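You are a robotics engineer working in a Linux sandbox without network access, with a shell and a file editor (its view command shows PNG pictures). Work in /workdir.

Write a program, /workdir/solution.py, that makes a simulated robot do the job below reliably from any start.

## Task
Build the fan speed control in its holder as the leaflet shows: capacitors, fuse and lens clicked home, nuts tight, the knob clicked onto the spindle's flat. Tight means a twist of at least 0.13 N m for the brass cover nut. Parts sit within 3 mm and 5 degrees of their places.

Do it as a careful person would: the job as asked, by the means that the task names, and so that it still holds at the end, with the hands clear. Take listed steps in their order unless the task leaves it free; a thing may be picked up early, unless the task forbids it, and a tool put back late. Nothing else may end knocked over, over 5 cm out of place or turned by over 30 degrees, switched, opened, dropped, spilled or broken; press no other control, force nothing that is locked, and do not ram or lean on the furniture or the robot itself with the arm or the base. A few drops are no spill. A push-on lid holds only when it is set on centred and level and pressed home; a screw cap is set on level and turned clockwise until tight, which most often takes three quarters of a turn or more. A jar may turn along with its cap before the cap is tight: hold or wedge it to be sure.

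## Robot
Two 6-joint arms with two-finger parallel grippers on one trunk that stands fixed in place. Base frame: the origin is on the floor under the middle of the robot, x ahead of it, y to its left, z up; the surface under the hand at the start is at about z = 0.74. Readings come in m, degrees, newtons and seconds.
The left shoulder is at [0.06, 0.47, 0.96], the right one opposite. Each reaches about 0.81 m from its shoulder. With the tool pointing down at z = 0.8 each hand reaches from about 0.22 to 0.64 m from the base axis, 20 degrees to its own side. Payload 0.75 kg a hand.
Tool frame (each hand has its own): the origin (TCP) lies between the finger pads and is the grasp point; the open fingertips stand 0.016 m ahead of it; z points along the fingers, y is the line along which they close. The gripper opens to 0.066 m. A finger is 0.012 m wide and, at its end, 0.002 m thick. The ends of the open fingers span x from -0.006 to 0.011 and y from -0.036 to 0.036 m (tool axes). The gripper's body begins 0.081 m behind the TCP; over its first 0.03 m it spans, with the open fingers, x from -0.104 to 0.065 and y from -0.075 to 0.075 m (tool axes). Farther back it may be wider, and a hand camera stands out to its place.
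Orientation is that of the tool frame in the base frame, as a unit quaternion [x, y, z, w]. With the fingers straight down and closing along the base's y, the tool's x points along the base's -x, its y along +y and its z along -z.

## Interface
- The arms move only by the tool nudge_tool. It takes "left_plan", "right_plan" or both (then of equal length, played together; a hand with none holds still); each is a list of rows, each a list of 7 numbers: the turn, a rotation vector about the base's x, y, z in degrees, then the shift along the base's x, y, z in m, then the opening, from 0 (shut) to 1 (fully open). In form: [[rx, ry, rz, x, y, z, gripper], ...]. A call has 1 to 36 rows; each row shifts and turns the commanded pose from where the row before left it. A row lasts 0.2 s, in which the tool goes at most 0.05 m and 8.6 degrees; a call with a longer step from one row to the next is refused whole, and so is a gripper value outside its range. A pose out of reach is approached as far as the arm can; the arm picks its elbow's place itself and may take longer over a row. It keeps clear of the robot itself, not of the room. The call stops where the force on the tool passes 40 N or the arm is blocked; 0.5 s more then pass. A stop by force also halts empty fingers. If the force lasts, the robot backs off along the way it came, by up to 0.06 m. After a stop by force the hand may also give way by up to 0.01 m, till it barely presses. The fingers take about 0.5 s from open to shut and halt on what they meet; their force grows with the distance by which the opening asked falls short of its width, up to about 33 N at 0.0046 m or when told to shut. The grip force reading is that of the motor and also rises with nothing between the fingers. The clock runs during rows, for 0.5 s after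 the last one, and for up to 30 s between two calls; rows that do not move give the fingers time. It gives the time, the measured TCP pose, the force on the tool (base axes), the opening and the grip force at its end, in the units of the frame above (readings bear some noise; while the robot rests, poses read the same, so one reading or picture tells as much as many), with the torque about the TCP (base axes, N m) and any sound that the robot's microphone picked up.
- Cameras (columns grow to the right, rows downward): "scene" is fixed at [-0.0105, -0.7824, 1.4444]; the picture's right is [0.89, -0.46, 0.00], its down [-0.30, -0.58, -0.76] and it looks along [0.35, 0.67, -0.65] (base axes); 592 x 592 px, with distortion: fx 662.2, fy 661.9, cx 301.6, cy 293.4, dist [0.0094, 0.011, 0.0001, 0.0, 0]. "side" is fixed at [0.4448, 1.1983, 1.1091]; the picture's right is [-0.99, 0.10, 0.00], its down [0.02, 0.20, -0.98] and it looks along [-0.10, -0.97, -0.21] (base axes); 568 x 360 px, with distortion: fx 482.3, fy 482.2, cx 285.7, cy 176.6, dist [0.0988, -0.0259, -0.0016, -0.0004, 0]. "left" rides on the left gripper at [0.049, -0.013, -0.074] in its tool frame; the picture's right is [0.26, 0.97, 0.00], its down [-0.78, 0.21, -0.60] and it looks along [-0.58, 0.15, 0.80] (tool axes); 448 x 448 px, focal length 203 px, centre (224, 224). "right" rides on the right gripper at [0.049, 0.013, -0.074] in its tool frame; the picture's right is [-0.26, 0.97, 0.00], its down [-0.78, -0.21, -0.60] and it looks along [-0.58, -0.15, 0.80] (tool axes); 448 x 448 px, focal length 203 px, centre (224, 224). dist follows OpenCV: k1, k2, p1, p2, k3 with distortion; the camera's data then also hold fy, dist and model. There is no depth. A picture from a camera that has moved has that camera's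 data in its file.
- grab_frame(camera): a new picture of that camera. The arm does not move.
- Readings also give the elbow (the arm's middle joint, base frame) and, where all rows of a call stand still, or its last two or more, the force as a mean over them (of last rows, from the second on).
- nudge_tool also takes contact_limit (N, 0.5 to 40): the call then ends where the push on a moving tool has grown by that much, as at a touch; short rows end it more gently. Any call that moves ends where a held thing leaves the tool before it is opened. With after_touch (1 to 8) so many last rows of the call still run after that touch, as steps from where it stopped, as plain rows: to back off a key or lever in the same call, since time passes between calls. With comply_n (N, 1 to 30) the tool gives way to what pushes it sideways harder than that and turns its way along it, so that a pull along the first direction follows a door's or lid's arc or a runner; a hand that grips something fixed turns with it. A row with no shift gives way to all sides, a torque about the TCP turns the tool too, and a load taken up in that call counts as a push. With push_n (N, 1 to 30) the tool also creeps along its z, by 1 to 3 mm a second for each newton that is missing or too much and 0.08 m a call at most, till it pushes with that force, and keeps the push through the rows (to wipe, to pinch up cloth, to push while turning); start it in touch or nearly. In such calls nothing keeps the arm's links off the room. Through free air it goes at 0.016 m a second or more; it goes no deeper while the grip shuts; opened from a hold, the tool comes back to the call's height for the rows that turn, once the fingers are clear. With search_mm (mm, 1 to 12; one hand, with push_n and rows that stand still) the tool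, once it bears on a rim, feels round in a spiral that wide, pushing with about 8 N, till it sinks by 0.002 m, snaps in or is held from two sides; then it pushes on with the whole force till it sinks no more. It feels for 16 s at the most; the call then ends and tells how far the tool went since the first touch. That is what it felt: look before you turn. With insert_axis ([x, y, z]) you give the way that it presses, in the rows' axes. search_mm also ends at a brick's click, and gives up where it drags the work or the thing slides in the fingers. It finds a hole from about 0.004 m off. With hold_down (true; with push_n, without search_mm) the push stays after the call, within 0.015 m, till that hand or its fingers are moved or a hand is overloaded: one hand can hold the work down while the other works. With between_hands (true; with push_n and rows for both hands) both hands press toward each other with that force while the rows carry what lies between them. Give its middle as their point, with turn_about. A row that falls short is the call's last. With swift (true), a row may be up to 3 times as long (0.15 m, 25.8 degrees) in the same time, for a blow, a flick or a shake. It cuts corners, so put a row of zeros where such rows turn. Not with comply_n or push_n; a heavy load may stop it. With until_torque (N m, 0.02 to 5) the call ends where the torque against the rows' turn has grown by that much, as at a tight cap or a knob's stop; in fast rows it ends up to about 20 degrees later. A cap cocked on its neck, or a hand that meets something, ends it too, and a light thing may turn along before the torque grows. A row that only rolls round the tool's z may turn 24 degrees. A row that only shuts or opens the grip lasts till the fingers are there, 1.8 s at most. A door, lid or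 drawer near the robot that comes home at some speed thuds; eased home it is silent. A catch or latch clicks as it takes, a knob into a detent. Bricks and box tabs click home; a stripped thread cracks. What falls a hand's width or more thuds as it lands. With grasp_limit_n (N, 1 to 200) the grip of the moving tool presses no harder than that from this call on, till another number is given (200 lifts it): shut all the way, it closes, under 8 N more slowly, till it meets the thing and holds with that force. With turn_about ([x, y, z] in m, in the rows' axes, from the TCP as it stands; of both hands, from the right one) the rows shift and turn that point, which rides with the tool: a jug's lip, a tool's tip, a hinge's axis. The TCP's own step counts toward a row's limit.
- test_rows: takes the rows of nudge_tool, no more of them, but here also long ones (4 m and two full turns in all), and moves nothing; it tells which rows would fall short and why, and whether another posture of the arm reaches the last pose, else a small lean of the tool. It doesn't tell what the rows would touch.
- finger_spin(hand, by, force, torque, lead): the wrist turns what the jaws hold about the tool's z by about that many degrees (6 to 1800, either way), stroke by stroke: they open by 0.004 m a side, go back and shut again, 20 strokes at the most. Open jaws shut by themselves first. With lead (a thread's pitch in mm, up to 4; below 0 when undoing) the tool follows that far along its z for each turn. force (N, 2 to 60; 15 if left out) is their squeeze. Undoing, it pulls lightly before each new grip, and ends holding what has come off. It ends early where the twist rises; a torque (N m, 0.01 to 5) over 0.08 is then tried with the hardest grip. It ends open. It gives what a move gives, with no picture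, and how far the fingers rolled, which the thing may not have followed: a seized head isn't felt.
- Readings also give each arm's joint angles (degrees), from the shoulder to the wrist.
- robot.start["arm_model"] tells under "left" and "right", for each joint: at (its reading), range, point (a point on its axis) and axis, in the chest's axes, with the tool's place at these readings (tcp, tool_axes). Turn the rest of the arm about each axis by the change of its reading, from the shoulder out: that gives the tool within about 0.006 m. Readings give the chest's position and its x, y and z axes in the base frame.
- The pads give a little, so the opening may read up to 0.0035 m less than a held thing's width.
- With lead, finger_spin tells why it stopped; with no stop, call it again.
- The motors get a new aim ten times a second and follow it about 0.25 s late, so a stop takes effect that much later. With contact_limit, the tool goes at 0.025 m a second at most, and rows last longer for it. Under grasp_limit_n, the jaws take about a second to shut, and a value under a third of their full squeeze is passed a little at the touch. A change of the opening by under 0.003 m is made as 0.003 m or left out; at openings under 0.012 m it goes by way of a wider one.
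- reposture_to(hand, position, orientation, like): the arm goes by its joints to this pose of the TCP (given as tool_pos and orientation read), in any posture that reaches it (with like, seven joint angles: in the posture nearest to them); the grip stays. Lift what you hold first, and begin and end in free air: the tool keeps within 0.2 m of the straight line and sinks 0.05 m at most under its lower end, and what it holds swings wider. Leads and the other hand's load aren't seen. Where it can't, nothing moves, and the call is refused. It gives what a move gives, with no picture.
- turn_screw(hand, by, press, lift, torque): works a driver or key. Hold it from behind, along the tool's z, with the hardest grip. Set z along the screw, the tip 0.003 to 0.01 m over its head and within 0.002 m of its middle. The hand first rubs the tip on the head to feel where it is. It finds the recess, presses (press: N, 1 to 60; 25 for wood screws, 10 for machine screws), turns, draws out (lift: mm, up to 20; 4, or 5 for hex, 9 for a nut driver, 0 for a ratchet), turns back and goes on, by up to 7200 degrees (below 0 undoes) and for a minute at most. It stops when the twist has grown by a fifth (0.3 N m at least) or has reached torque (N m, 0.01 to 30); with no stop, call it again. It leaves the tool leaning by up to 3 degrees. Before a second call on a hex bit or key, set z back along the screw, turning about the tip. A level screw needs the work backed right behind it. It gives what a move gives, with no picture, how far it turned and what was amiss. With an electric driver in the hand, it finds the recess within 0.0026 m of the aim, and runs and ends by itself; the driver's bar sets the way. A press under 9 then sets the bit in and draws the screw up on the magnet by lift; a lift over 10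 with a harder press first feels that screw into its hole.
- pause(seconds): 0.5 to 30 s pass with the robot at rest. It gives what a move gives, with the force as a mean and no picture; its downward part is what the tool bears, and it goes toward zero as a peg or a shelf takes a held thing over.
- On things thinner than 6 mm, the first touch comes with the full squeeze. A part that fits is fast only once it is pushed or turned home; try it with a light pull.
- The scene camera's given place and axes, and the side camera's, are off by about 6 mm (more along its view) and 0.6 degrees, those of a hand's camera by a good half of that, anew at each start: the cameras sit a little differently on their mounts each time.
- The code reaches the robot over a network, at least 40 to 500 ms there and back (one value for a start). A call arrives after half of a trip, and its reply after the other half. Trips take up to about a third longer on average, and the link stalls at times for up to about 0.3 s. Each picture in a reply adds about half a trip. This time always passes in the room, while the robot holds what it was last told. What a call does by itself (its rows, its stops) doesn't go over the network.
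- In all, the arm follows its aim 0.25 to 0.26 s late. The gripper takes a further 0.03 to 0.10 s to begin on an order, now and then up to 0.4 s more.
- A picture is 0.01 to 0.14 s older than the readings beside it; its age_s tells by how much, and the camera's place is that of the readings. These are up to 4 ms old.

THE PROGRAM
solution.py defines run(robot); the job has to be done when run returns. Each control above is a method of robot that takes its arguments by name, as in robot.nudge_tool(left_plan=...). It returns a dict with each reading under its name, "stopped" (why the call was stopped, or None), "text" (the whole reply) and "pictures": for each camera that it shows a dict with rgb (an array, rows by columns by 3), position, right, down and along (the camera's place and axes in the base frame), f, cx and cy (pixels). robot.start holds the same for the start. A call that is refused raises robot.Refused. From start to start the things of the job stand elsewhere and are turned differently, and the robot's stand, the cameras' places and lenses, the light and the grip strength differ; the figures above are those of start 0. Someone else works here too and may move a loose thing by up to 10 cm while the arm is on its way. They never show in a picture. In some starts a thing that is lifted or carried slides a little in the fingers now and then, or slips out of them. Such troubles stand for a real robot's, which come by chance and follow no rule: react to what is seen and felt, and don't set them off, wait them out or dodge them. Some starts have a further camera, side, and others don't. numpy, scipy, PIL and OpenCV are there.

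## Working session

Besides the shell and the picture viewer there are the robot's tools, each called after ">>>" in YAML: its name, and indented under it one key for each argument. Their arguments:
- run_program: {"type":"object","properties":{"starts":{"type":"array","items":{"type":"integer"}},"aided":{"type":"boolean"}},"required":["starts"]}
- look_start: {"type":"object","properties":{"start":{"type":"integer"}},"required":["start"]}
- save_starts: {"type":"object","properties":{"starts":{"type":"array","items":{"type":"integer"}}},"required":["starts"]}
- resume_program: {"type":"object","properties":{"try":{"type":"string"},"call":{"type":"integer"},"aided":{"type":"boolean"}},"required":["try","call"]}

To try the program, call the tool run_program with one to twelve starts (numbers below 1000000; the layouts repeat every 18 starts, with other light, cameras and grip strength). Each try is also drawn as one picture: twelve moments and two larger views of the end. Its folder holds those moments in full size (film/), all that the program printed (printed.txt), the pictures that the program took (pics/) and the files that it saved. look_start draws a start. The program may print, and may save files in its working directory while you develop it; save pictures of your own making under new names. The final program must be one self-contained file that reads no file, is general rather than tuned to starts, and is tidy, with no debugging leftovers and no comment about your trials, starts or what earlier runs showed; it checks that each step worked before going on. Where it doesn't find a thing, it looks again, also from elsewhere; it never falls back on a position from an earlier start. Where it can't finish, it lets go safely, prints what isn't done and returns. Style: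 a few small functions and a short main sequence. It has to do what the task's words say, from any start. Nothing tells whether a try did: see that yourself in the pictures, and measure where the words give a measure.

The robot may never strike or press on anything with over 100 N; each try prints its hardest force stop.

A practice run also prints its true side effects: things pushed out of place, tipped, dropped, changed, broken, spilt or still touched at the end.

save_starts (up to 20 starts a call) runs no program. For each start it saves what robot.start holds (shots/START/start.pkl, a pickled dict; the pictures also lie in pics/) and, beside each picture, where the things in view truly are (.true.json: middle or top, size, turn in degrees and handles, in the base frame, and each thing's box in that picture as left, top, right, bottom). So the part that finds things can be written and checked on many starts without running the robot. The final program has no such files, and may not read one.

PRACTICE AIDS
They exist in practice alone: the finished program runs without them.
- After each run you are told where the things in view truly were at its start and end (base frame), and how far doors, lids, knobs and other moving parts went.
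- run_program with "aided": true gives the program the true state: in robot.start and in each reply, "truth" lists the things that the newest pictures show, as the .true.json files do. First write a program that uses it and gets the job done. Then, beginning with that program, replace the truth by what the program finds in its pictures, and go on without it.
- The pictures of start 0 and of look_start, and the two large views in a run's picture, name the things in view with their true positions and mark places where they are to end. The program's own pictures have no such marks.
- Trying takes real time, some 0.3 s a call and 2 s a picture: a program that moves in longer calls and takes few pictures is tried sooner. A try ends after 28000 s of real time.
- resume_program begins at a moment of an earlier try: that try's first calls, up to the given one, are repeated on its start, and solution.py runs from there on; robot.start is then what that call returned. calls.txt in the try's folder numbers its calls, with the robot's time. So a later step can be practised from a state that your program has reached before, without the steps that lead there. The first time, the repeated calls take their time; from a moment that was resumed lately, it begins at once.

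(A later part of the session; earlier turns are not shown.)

```bash
cd /workdir && cat src/plan.py src/find.py src/setup.py
```

```text
# ---------------------------------------------------------------- choosing grasps, and stops on the table between them

HAND_HULL = np.r_[FINGERS[0].corners, FINGERS[1].corners, HAND_BODY.corners]
BACK_OFF, LIFT, COST_PER_CARRY = 45 * MM, 35 * MM, 1.5
Carry = namedtuple('Carry', 'arm grasp width opening pick target last')


def stops_for(room, part):
    """Poses on the table with room round them: near the part, and near the base on both sides."""
    spots = np.dstack([CHART, np.full(CHART.shape[:2], TABLE_Z)])
    gaps = np.min([shape.distance(apply(inverse(T), spots + 6 * MM * Z)).clip(None, .03)
                   for name, (shape, T) in room.things.items() if name not in (part.name, 'table')], 0).astype(np.float32)
    wishes = [apply(room.pose_of(part.name), part.shape.middle)]
    wishes += [apply(room.pose_of('base'), np.array([-.115, y, 0])) for y in (0, -.05, .05, -.12, .12, -.22, .22)]
    distances = np.linalg.norm(CHART - np.array(wishes)[:, None, None, :2], axis=-1) + 9 * (room.inland < 35 * MM)
    stops, half = [], int(np.linalg.norm(part.shape.high - part.shape.middle) / CHART_STEP) + 1
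    for rest in part.stops:
        for yaw in range(0, 1 if len(part.twins) > 2 and abs(rest[2, 2]) > .9 else 360, 15):
            T, footprint = part.resting(turn(Z, yaw) @ rest, 0 * Z), np.zeros((2 * half + 1,) * 2, np.uint8)
            corners = np.int32(apply(T, part.shape.corners)[:, 1::-1] / CHART_STEP + half + .5)
            free = cv2.erode(gaps, cv2.fillConvexPoly(footprint, cv2.convexHull(corners), 1))
            costs = (distances - free + 9 * (free < 7 * MM)).reshape(len(wishes), -1)
            stops += [shift(spots.reshape(-1, 3)[k]) @ T for k in set(costs.argmin(1)[costs.min(1) < 1])]
    return stops


def reach_costs(arm, part, stands):
    """Rough cost of each twin and grasp for the part at each of the poses, seeing only the table and the joints."""
    grasps, widths = part.grasps[:2]
    twins = stands[:, None] @ part.twins
    ups = np.einsum('sti,gij->stgj', twins[..., 2, :], grasps).astype(np.float32)
    costs = np.full(ups.shape[:-1], np.inf, np.float32)
    index = np.nonzero((ups[..., 2] < -.45) & (np.abs(ups[..., 1]) < .6))
    up = ups[index]
    lowest = (up[:, :3] @ np.float32(HAND_HULL.T)).min(1) + up[:, 3] - np.abs(up[:, 1]) * widths[index[2]] / 2
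    index = tuple(k[lowest > TABLE_Z + .5 * MM] for k in index)
    tools = twins[index[:2]] @ grasps[index[2]]
    slant = 1 + tools[:, 2, :3] @ arm.mount[:3, 2]
    costs[index] = strain(arm.joints(tools)) + slant * np.where(index[0] == len(stands) - 1, 1, .3) + 2 * np.abs(tools[:, 2, 1])
    return costs


def room_cost(room, arm, part, tool, width, rise, spares):
    """Cost of the lack of room for coming to this tool pose and rising from it, and the opening to come with."""
    q = arm.joints(np.array([tool @ shift(-share * BACK_OFF * Z) for share in (0, .2, .5, 1)]
                            + [shift(share * rise * Z) @ tool for share in (.3, .6, 1)]))
    if not np.isfinite(strain(q)).all() or np.abs(q - q[0]).max() > 45:
        return np.inf, width
    options = [(np.inf, width)]
    for spare, cost in spares:
        opening = min(width + spare * MM, FULL_WIDTH)
        for count in (1, len(q)):
            gap = room.clearance(arm, q[:count], opening, ignore=[part.name], far=8 * MM).min()
            if gap < .3 * MM:
                return min(options)
        options.append((cost + 1.5 * np.exp(-gap / (1.5 * MM)), opening))
    return min(options)


def cheapest_chain(costs, grasp_costs):
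    """The cheapest carries, as (arm, grasp, from, to), that lead from the first pose to the last; and their cost."""
    value, choices = np.r_[np.full(costs.shape[1] - 1, np.inf), 0].astype(np.float32), []
    for _ in range(4):
        onward = costs + value[:, None]
        total = costs + (onward.min(1) + grasp_costs + COST_PER_CARRY)[:, None]
        choices.append((onward, total))
        value = np.minimum(value, total.min((0, 2)))
        if np.isfinite(value[0]) and len(choices) > 1:
            break
    chain, here = [], 0
    while np.isfinite(value[0]) and here != len(value) - 1:
        onward, total = choices.pop()
        arm, grasp = np.unravel_index(total[:, here].argmin(), total[:, here].shape)
        chain.append((arm, grasp, here, onward[arm, :, grasp].argmin()))
        here = chain[-1][3]
    return chain, value[0]


def plan_carries(room, part, stands, shunned):
    """The first carry of the cheapest chain over these poses that has room everywhere, and the chain's cost."""
    grasps, widths, grasp_costs, fitting = part.grasps
    costs = np.array([reach_costs(arm, part, stands) for arm in room.arms])
    costs[:, -1, :, ~fitting] = np.inf
    costs[:, -1] += np.float32(shunned(part, grasps))
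    useful = np.flatnonzero((np.isfinite(costs).any(2).sum(1) > 1).any(0))
    costs, checked = costs[..., useful], {}
    least = costs.min(2)
    while len(useful):
        chain, total = cheapest_chain(least, np.float32(grasp_costs[useful]))
        if not chain:
            break
        ends = [(a, s, costs[a, s, :, g].argmin(), g) for a, g, *pair in chain for s in pair]
        if all(end in checked for end in ends):
            (a, g, _, target), (tool, opening) = chain[0], checked[ends[0]]
            return Carry(room.arms[a], grasps[useful[g]], widths[useful[g]], opening, tool,
                         stands[target] @ part.twins[ends[1][2]], target == len(stands) - 1), total
        for a, s, t, g in [end for end in (ends[0], *ends[::-1]) if end not in checked][:1]:
            tool, last = stands[s] @ part.twins[t] @ grasps[useful[g]], s == len(stands) - 1
            cost, opening = room_cost(room, room.arms[a], part, tool, widths[useful[g]], part.entry + 12 * MM if last else LIFT,
                                      [(5, 0)] if last else [(7, .3), (13, 0)])
            checked[a, s, t, g] = tool, opening
            costs[a, s, t, g] += cost
            least[a, s, g] = costs[a, s, :, g].min()
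    return None, np.inf


def next_carry(room, part, goal, shunned=lambda part, grasps: 0):
    """Take the part straight to its goal if that is easy, else by way of the table."""
    now = room.pose_of(part.name)
    direct = plan_carries(room, part, np.array([now, goal]), shunned)
    if direct[1] < 2 * COST_PER_CARRY + 1.5:
        return direct[0]
    carry, _ = plan_carries(room, part, np.array([now, *stops_for(room, part), goal]), shunned)
    if carry is None:
        raise Setback(f'no grasp takes the {part.name} to its place')
    return carry


# ---------------------------------------------------------------- finding the parts

RANDOM = np.random.default_rng(0)


def map_furniture(room, views):
    """Find the table's outline, the leaflet and the parts board."""
    base = room.pose_of('base')
    green = cv2.morphologyEx(np.uint8(chart(views, [TABLE], TABLE_Z)[..., 0] > .4), cv2.MORPH_OPEN, np.ones((4, 4)))
    outline = cv2.approxPolyDP(cv2.convexHull(cv2.findNonZero(green)), 1, True)[:, 0]
    top = cv2.fillConvexPoly(0 * green, cv2.convexHull(outline), 1)
    room.inland = cv2.distanceTransform(np.pad(top, 1), cv2.DIST_L2, 5)[1:-1, 1:-1] * CHART_STEP
    yaw = np.degrees(np.arctan2(base[1, 0], base[0, 0]))
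    behind = np.abs((CHART - base[:2, 3]) @ base[:2, 0] - .13) < .09
    guess, _ = spot(room.prepare(views, 'leaflet', 'wall'), LEAFLET_FOOT, (BACKDROP, TABLE), TABLE_Z, yaw + np.arange(-8, 9), behind)
    leaflet = refine(views, LEAFLET, guess, spread((6, 8, .3), (.1, .1, 1)), (9, 6, 4, 2)).pose
    table = Shape([Solid([(*CHART[i, j] / MM, z) for j, i in outline for z in (-30, -4)], TABLE, 999)])
    room.things.update(leaflet=(LEAFLET, leaflet), wall=(WALL, leaflet), table=(table, shift(TABLE_Z * Z)))
    guess, match = spot(room.prepare(views), TRAY, (WOOD,), TRAY_Z, range(-90, 90, 3), top)
    fits = [refine(views, TRAY, guess @ turn(Z, half), spread((5, 5, 1), (.2, .2, 2)), (7, 4, 2, 1.5)) for half in (0, 180)]
    if match > .25:
        room.things['tray'] = (TRAY, max(fits, key=lambda fit: fit.share).pose)


def colour_evidence(views, part):
    """For each view and paint of the part, a picture that is above 0 for that paint and below 0 against it."""
    evidence = []
    for view in views:
        strange, maps = view.strangeness(), {}
        for paint in set(part.shape.patches[2]) - {BARE}:
            like = np.maximum(view.likeness(paint), .5 * strange) - .35
            maps[paint] = np.where(view.unexplained(paint) > 0, like, np.minimum(like, .5 * strange) - .1).astype(np.float32)
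        evidence.append(maps)
    return evidence


def colour_match(views, evidence, part, poses):
    """For each pose, how much of the part's surface shows its paints, beside a part of its mean size that all does."""
    points, normals, paints = part.shape.patches
    placed, gain = apply(poses, points), 0
    weights = np.where((paints == STEEL) & (part.paint != STEEL), .4, 1)
    for view, maps in zip(views, evidence):
        eye = unit(apply(inverse(poses), view.camera[:3, 3][None])[:, 0] - part.shape.middle)
        areas, pixels = np.maximum(eye @ normals.T, 0) * weights, view.project(placed)
        areas *= view.inside(pixels)
        for paint, picture in maps.items():
            gain = gain + (areas[:, paints == paint] * sample(picture, pixels[:, paints == paint])).sum(1)
    return gain / (len(views) * .65 * (np.linalg.norm(normals, axis=1) @ weights) / 4)


def rough_poses(views, evidence, part, poses, count, level):
    """Move the poses about, level or freely, till they match the colours; gives the best few and their matches."""
    poses, middle = poses @ shift(part.shape.middle), shift(-part.shape.middle)
    size = np.linalg.norm(part.shape.high - part.shape.middle)
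    scale = np.r_[[3 * MM + size / 10] * 2, np.array([3 * MM, .15, .15]) * (not level), .15]
    for shrink in np.geomspace(1, .15, 10):
        steps = RANDOM.normal(size=(len(poses), 8 + 200 // len(poses), 6)) * scale * shrink
        steps[:, 0] = 0
        turns = Rotation.from_rotvec(steps[..., 3:].reshape(-1, 3)).as_matrix().reshape(steps.shape[:2] + (3, 3))
        trials = pose(turns @ poses[:, None, :3, :3], poses[:, None, :3, 3] + steps[..., :3])
        lowest = (trials[..., 2, :3] @ (part.shape.corners - part.shape.middle).T).min(-1) + trials[..., 2, 3]
        trials[..., 2, 3] += np.maximum(TABLE_Z - MM - lowest, 0)
        scores = colour_match(views, evidence, part, trials.reshape(-1, 4, 4) @ middle).reshape(trials.shape[:2])
        poses, scores = trials[np.arange(len(poses)), scores.argmax(1)], scores.max(1)
        keep = distinct(part, poses, scores)[:max(count, int(len(poses) * .7))]
        poses, scores = poses[keep], scores[keep]
    return poses[:count] @ middle, scores[:count]


def resting_poses(room, part, rest, place):
    """The part at rest, turned all ways, with its first solid above the place and on whatever is there."""
    below = [thing for name, thing in room.things.items() if name in ('tray', 'base', 'contact disc', 'cover') and name != part.name]
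    eye = np.r_[place[:2], 1]
    depths = cast(below, eye, unit(np.array([(x, y, -.25) for x, y in product((-4 * MM, 0, 4 * MM), repeat=2)])))[0]
    T = part.resting(rest, np.r_[0, 0, max(1 - np.median(depths), TABLE_Z)])
    return shift(eye - Z) @ turn(Z, np.arange(0, 360, 20)) @ shift(-apply(T, part.shape.middles[0]) * [1, 1, 0]) @ T


def distinct(part, poses, scores):
    """Indices of the poses, best first, without those that are turned nearly like a better one."""
    keep = []
    for k in np.argsort(-scores):
        if not keep or turn_apart(part.look_alikes, poses[k], poses[keep]).min() > 18:
            keep.append(k)
    return keep


def turn_apart(twins, T, others):
    """Degrees between a pose and others, at the twin that is nearest."""
    traces = np.einsum('tij,...ij->...t', (T @ twins)[:, :3, :3], others[..., :3, :3])
    return np.degrees(np.arccos(np.clip((traces.max(-1) - 1) / 2, -1, 1)))


def views_of(views, point, count):
    """The views that show the point best."""
    def merit(view):
        pixel = view.project(point)
        seen = view.inside(pixel, 15) and view.expected[int(pixel[1]) // 4, int(pixel[0]) // 4] not in (FINGER, BACKDROP)
        return seen / np.linalg.norm(point - view.camera[:3, 3])
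    return [view for view in sorted(views, key=merit, reverse=True)[:count] if merit(view)]


def candidates(room, views, part):
    """Where the views show something like the part: (match, pose), best first."""
    room.prepare(views, part.name)
    size = np.sqrt(np.prod(np.sort(part.shape.high - part.shape.low)[1:])) / CHART_STEP / 3
    peaks = []
    for height in (TABLE_Z, TRAY_Z, BASE_Z):
        top = min(apply(part.resting(part.rests[0], height * Z), part.shape.solids[0].corners)[:, 2].max(), height + .04)
        like = chart(views, [part.paint], .7 * top + .3 * height)[..., 0] * (room.inland > 0)
        score = cv2.GaussianBlur(like, (0, 0), size) - .7 * cv2.GaussianBlur(like, (0, 0), 2.5 * size)
        peaks += [(score[i, j], *CHART[i, j], height) for i, j in np.argwhere((score == cv2.dilate(score, np.ones((7, 7)))) & (score > .02))]
    found, places = [], []
    for score, *place in sorted(peaks, reverse=True):
        near = views_of(views, np.array(place), 4)
        if near and len(found) < 4 and score > .35 * max(peaks)[0] and all(np.linalg.norm(np.subtract(place, other)[:2]) > .018 for other in places):
            starts = np.concatenate([resting_poses(room, part, rest, place) for rest in part.rests[:2]])
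            poses, scores = rough_poses(near, colour_evidence(near, part), part, starts, 1, True)
            found.append((scores[0], poses[0]))
            places.append(place)
    return sorted(found, key=lambda find: -find[0])


def line_evidence(views, part, T):
    """How well the part's thin lines (pins, pointer) stand out where this pose shows them; below 0 if they don't."""
    total = 0.
    for view, (start, end) in product(views, part.lines):
        points, eye = apply(T, np.linspace(start, end, 6)), view.camera[:3, 3]
        pixels, distance = view.project(points), np.linalg.norm(points - eye, axis=1)
        scale = view.focal / distance.mean()
        across = unit(pixels[-1] - pixels[0]) @ [[0, 1], [-1, 0]] * scale * MM
        seen = view.inside(pixels) & (cast(view.hiders + [(part.shape, T)], eye, view.rays(pixels))[0] > distance - 2.5 * MM)
        profile = np.sqrt(sample(view.rgb, pixels[:, None] + np.arange(-3, 3.1, .5)[:, None] * across))
        if seen.sum() > 2:
            profile = profile[seen].mean(0)
            ridge = np.minimum(*[np.linalg.norm(profile[4:9] - flank, axis=1) for flank in (profile[:5], profile[8:])]).max()
            total += (min(ridge, 3) - .8) * np.linalg.norm(pixels[-1] - pixels[0]) / np.linalg.norm(end - start) / 1500
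    return total


def unrest(room, part, T):
    """A penalty for a pose that floats, sinks into something, leans on nothing or is an unusual one to rest in."""
    points = apply(T, part.shape.skin_points)
    gaps = [points[:, 2].min() - TABLE_Z] + [shape.distance(apply(inverse(U), points)).min()
                                             for name, (shape, U) in room.things.items() if name not in (part.name, 'table')]
    first, second = np.sort(gaps)[:2] / MM
    lean = min(np.linalg.norm((part.twins[:, :3, :3] @ T[2, :3]) - rest[2, :3], axis=1).min() for rest in part.rests)
    unusual = min(abs(T[2, 2] - part.rests[0][2, 2]), 1.5)
    return min(.03 * max(abs(first) - 1, 0), .2) + min(lean, .1) * (.3 + (second > 3)) + .05 * unusual


def fit_part(room, views, part, guess):
    """The pose near the guess that best matches edges and colours in the views, and how well it does."""
    evidence, place = colour_evidence(room.prepare(views, part.name), part), apply(guess, part.shape.middles[0])
    level, free, reaches = spread((4, 4, .5), (.5, .5, 12)), spread(4, 12), (7, 5, 3, 2, 1.5)
    fits, middle = [], shift(part.shape.middles[0])
    for rest in part.rests:
        poses = rough_poses(views, evidence, part, resting_poses(room, part, rest, place), 1 + (len(part.rests) < 5), True)[0]
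        fits += [refine(views, part.shape, T, level, reaches) for T in poses]
    leans = pose(Rotation.from_rotvec(RANDOM.normal(size=(54, 3)) * [.5, .5, 0]).as_matrix(), place + 3 * MM * Z) @ shift(-place)
    starts = leans @ np.tile(resting_poses(room, part, part.rests[0], place), (3, 1, 1))
    fits += [refine(views, part.shape, T, free, reaches) for T in rough_poses(views, evidence, part, starts, 5, False)[0]]
    if part.pointed:
        pointed = [max(fit.pose @ turn(Z, np.arange(0, 360, 8)), key=lambda T: line_evidence(views, part, T)) for fit in fits]
        fits = [refine(views, part.shape, T, free if k else level, reaches[1:]) for k, T in enumerate(pointed)]
    length = np.median([fit.length for fit in fits]) + 2
    match = lambda fit: colour_match(views, evidence, part, fit.pose[None])[0]
    merit = lambda fit: ((fit.share - .3) * fit.length / length + .3 * match(fit) - unrest(room, part, fit.pose)
                         + .03 * line_evidence(views, part, fit.pose))
    best = max(fits, key=merit)
    if len(part.twins) > 1:
        others = [best.pose @ middle @ turn(axis, 180) @ inverse(middle) for axis in (X, Y)]
    elif part.pointed:
        others = []
    else:
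        others = best.pose @ middle @ turn(Z, np.arange(20, 360, 20)) @ inverse(middle)
        others = others[np.argsort(-colour_match(views, evidence, part, others))[:6]]
    prior = free if unrest(room, part, best.pose) > .02 else level
    best = max([best] + [refine(views, part.shape, T, prior, reaches[1:]) for T in others], key=merit)
    return best.pose, best.share, match(best)


def find_among(room, views, part):
    """Place the part where the views show it best; False if they don't show it."""
    found = candidates(room, views, part)
    fits = [fit_part(room, views_of(views, apply(T, part.shape.middle), 4) or views, part, T)
            for match, T in found if match > max(found[0][0] - .2, 0)]
    fits = [fit for fit in fits if fit[1] > .33 and fit[2] > .1]
    if fits:
        room.things[part.name] = (part.shape, max(fits, key=lambda fit: fit[1] + .5 * fit[2])[0])
    report('find', part.name, [(round(float(f[1]), 2), round(float(f[2]), 2)) for f in fits])
    return bool(fits)


def nearest_arm(room, point):
    return min(room.arms, key=lambda arm: np.linalg.norm(point - arm.shoulder))


def inspect(room, part):
    """Look at the part from close by and from three sides; False if it isn't where it was."""
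    guess, views = room.pose_of(part.name), []
    middle, size = apply(guess, part.shape.middle), np.linalg.norm(part.shape.high - part.shape.middle)
    for extra in (.02, 0, 0):
        arm = nearest_arm(room, middle)
        arm.opening = FULL_WIDTH
        view = look_at(room, arm, middle, .115 + size * .8 + extra, views, -.3)
        views += [view] if view else []
    if not views:
        return False
    T, share, match = fit_part(room, views, part, guess)
    report('inspect', part.name, len(views), share, match, views=views, part=part, T=T)
    if share < .33 or match < .2:
        return False
    room.things[part.name] = (part.shape, T)
    return True


def locate(room, part):
    """Make sure where the part is: look where it was, then round about, then all over the table."""
    if part.name in room.things:
        if inspect(room, part):
            return
        middle = apply(room.things.pop(part.name)[1], part.shape.middle) * [1, 1, 0] + TRAY_Z * Z
        with room.careful():
            views = [look_at(room, nearest_arm(room, middle + step), middle + step, .22)
                     for step in .06 * np.array([-X, Y, X, -Y])]
        if find_among(room, [view for view in views if view], part) and inspect(room, part):
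            return
    room.things.pop(part.name, None)
    with room.careful():
        views = survey(room, room.arms[0]) + survey(room, room.arms[1])
    if not (find_among(room, views, part) and inspect(room, part)):
        room.things.pop(part.name, None)
        raise Setback(f'the {part.name} is not to be seen')


# ---------------------------------------------------------------- getting to know the hands and the table

CHART_STEP = 3 * MM
CHART = np.stack(np.meshgrid(np.arange(.12, .9, CHART_STEP), np.arange(-.75, .75, CHART_STEP), indexing='ij'), -1)


def chart(views, paints, height):
    """Maps from above of how much the plane at this height looks like each paint, and of where it was seen."""
    points = np.dstack([CHART, np.full(CHART.shape[:2], height)])
    total = 0
    for view in views:
        pixels = view.project(points)
        layers = np.dstack([sample(view.likeness(paint), pixels) for paint in paints] + [np.ones(pixels.shape[:2])])
        weight = (.3 / np.linalg.norm(points - view.camera[:3, 3], axis=2)) ** 3 * view.inside(pixels)
        total = total + layers * (sample(view.unexplained(paints[0]), pixels) * weight)[..., None]
    return np.float32(total / np.maximum(total[..., -1:], .4))


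def spot(views, shape, paints, height, yaws, where=1):
    """The level pose at which the shape's top view best matches the charts, and the share of it that does."""
    maps = chart(views, paints, height) * np.atleast_3d(where)
    half = int(np.linalg.norm((shape.high - shape.low)[:2]) / 2 / CHART_STEP) + 6
    grid = np.dstack([*np.mgrid[-half:half + 1, -half:half + 1] * CHART_STEP, np.full((2 * half + 1,) * 2, -50.)])
    middle = shift(shape.middle * [1, 1, 0])
    top = cast([(shape, inverse(middle))], 50 * Z, unit(grid.reshape(-1, 3)))[1].reshape(grid.shape[:2])
    masks = np.float32([top == paint for paint in paints])
    stamps = np.dstack([mask - (cv2.dilate(mask, np.ones((9, 9))) - mask) * .7 for mask in masks])
    maps = np.pad(np.float32(maps[..., :-1] - .15 * maps[..., -1:]), ((half, half), (half, half), (0, 0)))
    best = (-np.inf,)
    for yaw in yaws:
        turned = cv2.warpAffine(stamps, cv2.getRotationMatrix2D((half, half), float(yaw), 1), top.shape)
        scores = cv2.matchTemplate(maps, turned, cv2.TM_CCORR)
        best = max(best, (scores.max(), yaw, np.unravel_index(scores.argmax(), scores.shape)))
    return shift(np.r_[CHART[best[2]], height]) @ turn(Z, best[1]) @ inverse(middle), best[0] / masks.sum()


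def find_mount(arm, views):
    """Fit the camera's place on the hand to the fingers' edges in (view, opening) pairs."""
    tool, eye = arm.tool, (arm.tool @ arm.mount)[:3, :3]
    blades = []
    for view, width in views:
        view.camera, view.hiders = tool @ arm.mount, []
        blades.append(Shape([Solid(finger.solids[0].corners / MM + side * width / 2 / MM * Y, FINGER)
                             for finger, side in zip(FINGERS, (-1, 1))]))
    fits = [refine([view for view, _ in views], blades, shift(depth * MM * eye[:, 2]) @ tool, spread(8, .25),
                   (16, 11, 7, 4, 3, 2, 1.5), tool) for depth in (-8, 0, 8)]
    best = max(fits, key=lambda fit: fit.share)
    arm.mount = inverse(best.pose) @ tool @ arm.mount
    return best.share


def sight_base(room, arm, base_spread, yaws):
    """Look at the base and, if it shows well, improve the arm's calibration with it."""
    view = arm.look()
    guess, match = spot([view], FIXTURE, (BROWN, BOARD, WOOD), BASE_Z, yaws)
    T, information, share, _ = refine([view], FIXTURE, guess, spread(15, 4), (12, 9, 6, 4, 3, 2, 1.5, 1.5))
    report('sight', arm.side, match, share, view=view, T=T)
    if match < .2 or share < .4:
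        return False
    trust = np.linalg.inv(np.linalg.inv(information + spread(15, 4)) + np.linalg.inv(spread(.4, .15)))
    arm.sightings.append((arm.q, inverse(view.camera) @ T, trust))
    base = arm.recalibrate(room.pose_of('base') if 'base' in room.things else guess, base_spread)
    room.things['base'] = (FIXTURE, base)
    return True


def lookouts(arm, target, distance, headings, tilts, flips, row=-.45):
    """Tool poses from which the camera has the target at this distance, in the free part of its picture."""
    heading, tilt, flip = np.array(list(product(headings, tilts, flips)), float).T
    return hand_pose(target, heading, tilt, flip) @ shift(-apply(arm.mount, distance * unit(np.array([0, row, 1]))))


def first_look(room, arm):
    """Find the base and the camera's place on the hand, from well above the table."""
    for x, y, tilt in ((.3, .02, 15), (.38, .02, 25), (.28, .15, 5), (.33, -.1, 20), (.4, .2, 20)):
        room.travel(arm, arm.joints(hand_pose([x, y * arm.sign, 1.], 0, tilt)))
        if not arm.sightings:
            views = []
            for width in (.03, FULL_WIDTH):
                arm.grip(width)
                views.append((arm.look(), arm.width))
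            share = find_mount(arm, views)
            for view, _ in views: report('mount', arm.side, share, step_between(MOUNT0[arm.side], arm.mount) * 1e3, view=view, mount=MOUNT0[arm.side])
        if sight_base(room, arm, .05 if arm is room.arms[0] else 0, range(-180, 180, 6)):
            return
    raise Setback('the base is not to be seen')


def calibrate(room, arm):
    """Look at the base from postures that differ as much as they can."""
    base = room.pose_of('base')
    yaw = np.degrees(np.arctan2(base[1, 0], base[0, 0]))
    poses = np.concatenate([lookouts(arm, base[:3, 3], distance, range(-90, 91, 15), (10, 25, 40, 55), (0, 180), -.55)
                            for distance in (.2, .25)])
    q = arm.joints(poses)
    q = q[(strain(q) < .6) & (poses[:, 2, 3] > .85)]
    q = q[room.clearance(arm, q, FULL_WIDTH) > 18 * MM]
    tour = [arm.q]
    for _ in range(8):
        gaps = np.linalg.norm((q[:, None] - tour) * [2, 1, 1, 1, 1.5, .4], axis=2).min(1)
        tour.append(q[gaps.argmax()])
    for goal in sorted(tour[1:], key=lambda q: abs(q[5] - arm.q[5])):
        room.travel(arm, goal)
        sight_base(room, arm, .05 if arm is room.arms[0] else 0, yaw + np.arange(-8, 9, 4))


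def look_at(room, arm, target, distance, unlike=(), row=-.45):
    """A picture of the target from as straight above as the arm can, or from a new side; None if out of reach."""
    poses = lookouts(arm, target, distance, range(-180, 180, 15), range(0, 56, 9), (0, 180), row)
    q = arm.joints(poses)
    sights = unit(target - (poses @ arm.mount)[:, :3, 3])
    cost = strain(q) + 2 * (1 + sights[:, 2]) + np.abs(q - arm.q).max(1) / 250
    for view in unlike:
        cost += 3 * np.exp(-(np.linalg.norm(sights - unit(target - view.camera[:3, 3]), axis=1) / .45) ** 2)
    for k in np.argsort(cost)[:60]:
        if np.isfinite(cost[k]) and room.clearance(arm, q[k], arm.opening, arm.load)[0] > 10 * MM:
            room.take_turn(arm)
            if room.route(arm, q[k]) is not None:
                room.travel(arm, q[k])
                return arm.look()
    return None


def survey(room, arm):
    """Pictures of the arm's half of the table."""
    views = []
    for k, across in enumerate((.02, .17, .32, .47)):
        for ahead in (-.11, .05)[::(-1) ** k]:
            view = look_at(room, arm, room.pose_of('base')[:3, 3] + [ahead, across * arm.sign, 0], .22)
            views += [view] if view else []
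    return views


def get_to_know(room):
    """Calibrate both arms on the base, and find the furniture and the parts."""
    views = []
    with room.careful():
        for arm in room.arms:
            room.take_turn(arm)
            first_look(room, arm)
            room.things['leaflet'] = (ANY_LEAFLET, room.pose_of('base') @ shift([.08, 0, TABLE_Z - BASE_Z]))
            calibrate(room, arm)
            report('calibration', arm.side, len(arm.sightings), arm.calibration * np.r_[[1] * 6, [1e3] * 6, [57] * 3], cal=arm.calibration, mount=arm.mount, base=room.pose_of('base'))
            views += survey(room, arm)
    del room.things['leaflet']
    map_furniture(room, views)
    for part in sorted(PARTS, key=lambda part: -np.prod(np.sort(np.ptp(part.shape.solids[0].corners, axis=0))[1:])):
        find_among(room, views, part)
    for view in views: report('survey', view=view)
```

```bash
cd /workdir && cat dev.py tmp/e14.py mk py; cat src/geo.py src/kin.py
```

```text
import pickle, time, traceback, re
np.set_printoptions(suppress=True, linewidth=200, precision=2)
LOG = []
QUIET = {'sight', 'survey', 'close', 'mount'}
def _vd(view): return dict(pic=view.picture, camera=view.camera, colour=view.table_colour, hand=view.hand, truth=view.truth)
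def report(*words, view=None, views=None, part=None, **data):
    if words[0] not in QUIET: print('%5.0f' % CLOCK[0], *[round(float(w), 2) if isinstance(w, (float, np.floating)) else w for w in words], flush=True)
    if view is not None or data or views:
        entry = dict(kind='report', new=1, tag=words[0], words=words, t=CLOCK[0], **data)
        if view is not None: entry.update(_vd(view))
        if views: entry.update(views=[_vd(v) for v in views])
        if ROOM: entry.update(things={n: T for n, (s, T) in ROOM[0].things.items()})
        if part: entry.update(part=part.name)
        LOG.append(entry)
CLOCK, TRUTH, ROOM, REPLY = [0.], [None], [], [None]
MOUNT0 = {}
_View_init, _look, _read, _Arm_init, _Room_init = View.__init__, Arm.look, Arm.read, Arm.__init__, Room.__init__
def _vi(self, picture, *a):
    _View_init(self, picture, *a); self.picture = picture
View.__init__ = _vi
def _ri(self, robot):
    _Room_init(self, robot); ROOM[:] = [self]
Room.__init__ = _ri
_KEYS = set()
class _Spy:
    def __init__(s, robot): s._r = robot
    def __getattr__(s, n):
        f = getattr(s._r, n)
        if not callable(f) or isinstance(f, type): return f
        def g(**k):
            r = f(**k); NCALL[0] += 1; CLOCK[0] = r.get('clock', CLOCK[0]) or CLOCK[0]; TRUTH[0] = r.get('truth') or TRUTH[0]; REPLY[0] = r
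            for key in set(r) - _KEYS:
                if len(_KEYS) > 15 and not re.search('mean force|joints allow|taken|heard', key): print('   new key', key, str(r[key])[:200] if key not in ('truth', 'pictures') else '')
            _KEYS.update(r)
            heard = [l for l in r['text'].split('\n') if re.search('sound|heard|click|thud|crack', l.lower())]
            if heard: print('%5.0f' % CLOCK[0], 'SOUND', heard)
            if r.get('stopped'): print('%5.0f' % CLOCK[0], 'STOPPED', r['stopped'])
            return r
        return g
def _ai(self, robot, side):
    _Arm_init(self, _Spy(robot), side); MOUNT0[side] = self.mount; TRUTH[0] = robot.start.get('truth')
Arm.__init__ = _ai
def _lk(self):
    v = _look(self); v.hand = dict(side=self.side, tool=self.tool, width=self.width, q=self.q); v.truth = TRUTH[0]; return v
Arm.look = _lk
def _rd(self, reply):
    _read(self, reply)
    if hasattr(self, 'mount'): LOG.append(dict(kind='move', h=self.side, q=self.q, aim=self.aim, T=self.tool, F=self.force, M=self.torque, w=self.width, t=CLOCK[0]))
Arm.read = _rd
_command = Arm.command
def _cm(self, aims, **o):
    _command(self, aims, **o); LOG[-1].update(aim=self.aim, sent=True, load=self.load is not None)
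Arm.command = _cm
def dump(): pickle.dump(LOG, open('log.pkl', 'wb'))
def truth(name, tr=None):
    tr = tr or TRUTH[0] or []; tr = tr['things'] if isinstance(tr, dict) else tr
    return [t for t in tr if name in t['name']]
def describe(T):
    z = T[:3, 2]; return 'h%.0f t%.0f %s' % (np.degrees(np.arctan2(z[1], z[0])), np.degrees(np.arccos(-z[2])), 'top' if T[2, 0] > 0 else 'low')
def mmdeg(step): return step * np.repeat([1e3, 57.3], 3)

NCALL = [0]
def checkpoint(room, *tag):
    shapes = {n: s.corners for n, (s, T) in room.things.items() if n == 'table'}
    arms = [{k: v for k, v in vars(a).items() if k not in ('robot', 'load')} for a in room.arms]
    loads = [a.load and ([p.name for p in PARTS if p.shape is a.load[0]][0], a.load[1]) for a in room.arms]
    extra = {k: v for k, v in vars(room).items() if k not in ('arms', 'things')}
    pickle.dump(dict(n=NCALL[0], clock=CLOCK[0], poses={n: T for n, (s, T) in room.things.items()}, shapes=shapes, arms=arms, loads=loads, extra=extra, tag=tag), open(f'ck{NCALL[0]}.pkl', 'wb'))
    print('%5.0f' % CLOCK[0], 'CK', NCALL[0], *tag, flush=True)
def restore(robot, path):
    d = pickle.load(open(path, 'rb')); room = Room.__new__(Room); ROOM[:] = [room]
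    shapes = dict(base=FIXTURE, tray=TRAY, leaflet=LEAFLET, wall=WALL, stand=STAND, table=Shape([Solid(d['shapes']['table'] / MM, TABLE, 999)]), **{p.name: p.shape for p in PARTS})
    room.things = {n: (shapes[n], T) for n, T in d['poses'].items()}; vars(room).update(d['extra']); room.arms = []
    for state, load in zip(d['arms'], d['loads']):
        a = Arm.__new__(Arm); vars(a).update(state); a.robot = _Spy(robot); a.load = load and (shapes[load[0]], load[1]); room.arms.append(a)
    NCALL[0], CLOCK[0] = d['n'], d['clock']
    return room, d['tag']
def resumed(robot):
    """The checkpoint that fits the clock of a resumed try."""
    import glob
    clock = robot.start.get('clock') or 0
    if clock < 1: return None
    for path in sorted(glob.glob('/workdir/runs/*/ck*.pkl'), reverse=True):
        d = pickle.load(open(path, 'rb'))
        if abs(d['clock'] - clock) < .06:
            print('resumed', path); return restore(robot, path)
    raise SystemExit('no checkpoint at %s' % clock)
TN={'blue capacitor':'blue film','yellow capacitor':'yellow film','red capacitor':'red film','contact disc':'disc','cover':'cream','near nut':'nut','far nut':'nut'}
def tr(part, arm):
    v = arm.look()
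    return [(t['centre'], t['yaw'], t['tilt']) for t in truth(TN.get(part.name, part.name))]
def ramp(arm, stroke, off, depth, forces):
    arm.heard = ''
    for F in forces:
        stroke.press(depth, -F * Z); report('press', F, off(), arm.force)
        if 'snap' in arm.heard or 'click' in arm.heard: return True
def seat2(room, arm, part, place):
    plug = len(part.lines) == 2
    off = lambda: mmdeg(step_between(home, arm.tool @ arm.load[1]))
    ok = False
    for attempt, feeler in enumerate(FEELERS[1:4] if part.press else FEELERS[:1]):
        stroke, home = hover(room, arm, part, shift(feeler * 1.3) @ place)
        checkpoint(room, 'hover', part.name)
        if plug:
            depth = HOVER + 1.5 * MM
            stroke.go(depth, -2 * Z); report('peck', off(), arm.force)
        else:
            for feeler, following in zip(FEELERS, FEELERS[1:7 if part.press else 15]):
                stroke.go(HOVER + 2.5 * MM, -2.5 * Z)
                miss = stroke.miss(shift(feeler) @ home @ inverse(arm.load[1])) * [1, 1, 0, 0, 0, 0]
                report('peck', feeler[:2] * 1e3, off(), arm.force)
                if height_over(arm, home) < part.entry - 2 * MM: break
                stroke.correct(.5 * miss + np.r_[following - feeler, 0, 0, 0])
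            depth = HOVER + 2.5 * MM
            while depth < HOVER + part.entry and height_over(arm, home) < part.entry + HOVER - depth + 1.5 * MM:
                depth = min(depth + (2.5 if part.entry < .015 else 6) * MM, HOVER + part.entry)
                stroke.press(depth, -2.5 * Z); report('lowered', depth * 1e3, off(), arm.force)
        ok = ramp(arm, stroke, off, depth, (6, 11, 15, 19, 23, 27, 31) if part.press else (5, 9))
        report('truth', tr(part, arm))
        stroke.press(depth, 0 * Z); report('eased', off())
        if ok or not part.press: break
        see_load(room, arm, part)
        arm.glide(shift(20 * MM * Z) @ arm.tool, .2)
    else:
        stroke, home = hover(room, arm, part, place); stroke.go(HOVER + 1.5 * MM, -3 * Z); stroke.press(HOVER + 1.5 * MM, 0 * Z)
    see_load(room, arm, part)
    let_go(room, arm, part)
    room.fitted.add(part.name)
    v = arm.look()
    report('after', part.name, ok, [(t['centre'], t['yaw'], t['tilt']) for t in truth(TN.get(part.name, part.name)) + truth('control base')], view=v)
    f = refine(room.prepare([v], part.name), part.shape, room.pose_of(part.name), spread(2, 2), (6, 4, 3, 2, 1.5))
    report('seen', f.share, mmdeg(step_between(home, f.pose)), views=[v], part=part, T=f.pose)
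    if f.share > .4: room.things[part.name] = (part.shape, f.pose)
def nut_truth(room, part, arm):
    v = arm.look(); c = room.pose_of(part.name)[:3, 3]
    t = min(truth('nut'), key=lambda t: np.linalg.norm(np.subtract(t['centre'], c)), default=None)
    f = refine(room.prepare([v], part.name), part.shape, room.pose_of(part.name), spread((1, 1, 1), .1), (4, 3, 2, 1.5))
    report('nut', t and (t['centre'], t['yaw'], t['tilt']), f.share, (inverse(room.pose_of('base') @ part.place) @ f.pose)[:3, 3] * 1e3, views=[v], part=part, T=f.pose)
    if f.share > .35: room.things[part.name] = (part.shape, shift(f.pose[:3, 3]))
    return t and t['yaw']
def screw(room, part):
    room.things[part.name] = (part.shape, shift(room.pose_of(part.name)[:3, 3]))
    arm, tools = sweep_for(room, part); c0 = room.pose_of(part.name)[:3, 3].copy()
    report('sweep', arm.side, len(tools) * 5, describe(tools[0]), describe(tools[-1]))
    room.take_turn(arm); arm.opening = NUT_OPENING
    room.travel(arm, arm.joints(tools[0] @ shift(-BACK_OFF * Z)))
    yaw = nut_truth(room, part, arm)
    T = shift(room.pose_of(part.name)[:3, 3] - c0) @ tools[0]
    Stroke(arm, T, -T[:3, 2], FINGERTIP).reach(T, 1.1)
    forces = [12, 12, 18, 18, 25, 25, 200, 200, 200]
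    for k in range(45):
        arm.grip(0, grasp_limit_n=forces[0])
        c = room.pose_of(part.name)[:3, 3]; start = arm.tool; M0 = arm.torque
        sweep = np.linspace(0, 1, len(tools))
        arm.follow(arm.joints(shift(c - np.outer(sweep, Z) * MM) @ turn(Z, -sweep * 5 * (len(tools) - 1)) @ shift(-c) @ start), .7)
        report('turned', forces[0], REPLY[0][arm.side + '_grasp_force'], arm.width * 1e3, 'Mz', arm.torque, 'F', arm.force, 'lag', arm.aim - arm.q, mmdeg(step_between(shift(c - c0) @ tools[-1] @ shift(FINGERTIP), arm.tool @ shift(FINGERTIP))))
        arm.grip(NUT_OPENING)
        arm.follow(arm.joints(shift(c - c0) @ tools[::-1]), 1.)
        new = nut_truth(room, part, arm)
        moved = (yaw - new + 60) % 360 - 60 if None not in (yaw, new) else 99; yaw = new
        report('moved', moved, mmdeg(step_between(shift(c - c0) @ tools[0] @ shift(FINGERTIP), arm.tool @ shift(FINGERTIP))))
        if abs(moved) < .5 * 5 * len(tools): forces.pop(0)
        if not forces: break
    arm.grip(NUT_OPENING, grasp_limit_n=200)
    back_off(arm)
def start_number(robot):
    import glob
    for f in glob.glob('/workdir/shots/*/start.pkl'):
        if np.allclose(pickle.load(open(f, 'rb'))['left_tool_pos'], robot.start['left_tool_pos'], atol=2e-4): return int(f.split('/')[-2])
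def run(robot):
    t0 = time.time()
    got = resumed(robot)
    room = got[0] if got else Room(robot)
    k = None if got else start_number(robot); print('start', k, __import__('os').getcwd())
    todo = {0: PARTS[7:11], 6: PARTS[4:], 2: PARTS[4:8] + PARTS[10:], 12: PARTS[4:8] + PARTS[10:]}.get(k, PARTS[:4])
    try:
        if not got: get_to_know(room); print('real', time.time() - t0); checkpoint(room, 'known')
        for part in todo:
            if part.name in room.fitted: continue
            try:
                for n in range(4):
                    locate(room, part)
                    c = next_carry(room, part, room.pose_of('base') @ part.place)
                    report('carry', part.name, c.arm.side, c.width * 1e3, describe(c.pick), describe(c.target @ c.grasp), c.last)
                    pick(room, part, c)
                    if c.last:
                        seat2(room, c.arm, part, inverse(room.pose_of('base')) @ c.target); break
                    put(room, c.arm, part, c.target)
                if 'nut' in part.name: checkpoint(room, 'on', part.name); screw(room, part)
            except Setback as e:
                report('SETBACK', str(e))
                if any(a.load for a in room.arms): break
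            checkpoint(room, 'done', part.name)
    except Exception: traceback.print_exc(file=__import__('sys').stdout)
    finally:
        dump(); print('real', time.time() - t0, 'cpu', time.process_time())
    print(' ' * 2500)
#!/bin/bash
# mk extra... : src files in order + extras -> solution.py
cd /workdir; cat $(for f in $(cat order); do echo src/$f.py; done) "$@" > solution.py; python -m py_compile solution.py && wc -l solution.py
#!/bin/bash
cd /workdir
OMP_NUM_THREADS=1 OPENBLAS_NUM_THREADS=1 PYTHONPATH=/workdir:$PYTHONPATH python "$@"
from collections import namedtuple
from contextlib import contextmanager
from functools import cached_property
from itertools import product

import numpy as np
import cv2
from scipy.optimize import least_squares
from scipy.spatial import ConvexHull
from scipy.spatial.transform import Rotation

MM = 0.001
X, Y, Z = np.eye(3)


# ---------------------------------------------------------------- poses (4 x 4, single or stacked)

def unit(v):
    return v / np.maximum(np.linalg.norm(v, axis=-1, keepdims=True), 1e-12)


def pose(rotation=np.eye(3), position=np.zeros(3)):
    rotation, position = np.asarray(rotation, float), np.asarray(position, float)
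    out = np.zeros(np.broadcast_shapes(rotation.shape[:-2], position.shape[:-1]) + (4, 4))
    out[..., :3, :3], out[..., :3, 3], out[..., 3, 3] = rotation, position, 1
    return out


def shift(position):
    return pose(position=position)


def turn(axis, degrees):
    angle, K = np.radians(np.asarray(degrees, float))[..., None, None], cross_matrix(axis)
    return pose(np.eye(3) + np.sin(angle) * K + (1 - np.cos(angle)) * (K @ K))


def inverse(T):
    back = np.swapaxes(T[..., :3, :3], -1, -2)
    return pose(back, -(back @ T[..., :3, 3:])[..., 0])


def apply(T, points):
    return points @ np.swapaxes(T[..., :3, :3], -1, -2) + (T[:3, 3] if T.ndim == 2 else T[..., None, :3, 3])


def nudged(T, step):
    """T shifted by step[:3] and turned about its own origin by the rotation vector step[3:]."""
    return pose(Rotation.from_rotvec(step[3:]).as_matrix() @ T[:3, :3], T[:3, 3] + step[:3])


def step_between(A, B):
    between = B[..., :3, :3] @ np.swapaxes(A[..., :3, :3], -1, -2)
    vector = Rotation.from_matrix(between.reshape(-1, 3, 3)).as_rotvec().reshape(between.shape[:-1])
    return np.concatenate([B[..., :3, 3] - A[..., :3, 3], vector], -1)


def cross_matrix(v):
    return np.array([[0, -v[2], v[1]], [v[2], 0, -v[0]], [-v[1], v[0], 0]])


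# ---------------------------------------------------------------- arm kinematics

UPPER_ARM, FOREARM, HAND = np.array([0.0595, 0, 0.3]), 0.3, 0.1997
JOINT_AXES = (Z, Y, Y, Z, Y, Z)
JOINT_LOW = np.array([-170, -100, 22, -165, 12, -168.])
JOINT_HIGH = np.array([170, 69.3, 165, 165, 120, 168.])


def chain(shoulder, q):
    """Frames of the six joints and of the tool at joint angles q (degrees)."""
    links = (shoulder, 0 * Z, UPPER_ARM, FOREARM * Z, 0 * Z, 0 * Z)
    T, frames = np.eye(4), []
    for k in range(6):
        T = T @ shift(links[k]) @ turn(JOINT_AXES[k], q[..., k])
        frames.append(T)
    return frames + [T @ shift(HAND * Z)]


def jacobian(shoulder, q):
    """Shift and turn of the tool for each radian of each joint."""
    frames = chain(shoulder, q)
    axes = np.array([F[:3, :3] @ a for F, a in zip(frames, JOINT_AXES)])
    levers = frames[6][:3, 3] - np.array([F[:3, 3] for F in frames[:6]])
    return np.c_[np.cross(axes, levers), axes].T


def joints_for(shoulder, T):
    """Joint angles (elbow up, wrist bent down) that give the tool poses T."""
    wrist = T[..., :3, 3] - HAND * T[..., :3, 2] - shoulder
    span, upper = np.linalg.norm(wrist, axis=-1), np.linalg.norm(UPPER_ARM)
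    bend = np.arccos(np.clip((span ** 2 - upper ** 2 - FOREARM ** 2) / (2 * upper * FOREARM), -1, 1))
    crank = np.arctan2(UPPER_ARM[0], UPPER_ARM[2])
    lean = np.arccos(wrist[..., 2] / span) - np.arctan2(FOREARM * np.sin(bend), upper + FOREARM * np.cos(bend))
    q0, q1, q2 = np.degrees([np.arctan2(wrist[..., 1], wrist[..., 0]), lean - crank, bend + crank])
    R = inverse(turn(Z, q0) @ turn(Y, q1 + q2)) @ T
    q3, q4, q5 = np.degrees([np.arctan2(R[..., 1, 2], R[..., 0, 2]), np.arccos(np.clip(R[..., 2, 2], -1, 1)),
                             np.arctan2(R[..., 2, 1], -R[..., 2, 0])])
    return np.stack([q0, q1, q2, q3, q4, q5], -1)


def joint_margin(q):
    return np.minimum(q - JOINT_LOW, JOINT_HIGH - q).min(-1)


def hand_pose(position, heading=0., tilt=0., flip=0.):
    """Tool pose whose fingers point down, tilted toward the heading; flip 180 puts the camera on top."""
    return shift(position) @ turn(Z, heading) @ turn(Y, 180 - np.asarray(tilt, float)) @ turn(Z, flip)


def gravity_load(shoulder, q):
    """Torque (N m) of the arm's own weight on each joint."""
    frames, load = chain(shoulder, q), np.zeros(np.shape(q))
    for link, centre, mass in ((1, (.02, 0, .2), .8), (2, (0, 0, .17), .75), (5, (-.01, 0, .07), .9)):
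        point = (frames[link] @ np.r_[centre, 1])[..., :3]
        for k in range(6 if link == 5 else link + 1):
            moment = np.cross(point - frames[k][..., :3, 3], -9.81 * mass * Z)
            load[..., k] += (moment * (frames[k][..., :3, :3] @ JOINT_AXES[k])).sum(-1)
    return load
```

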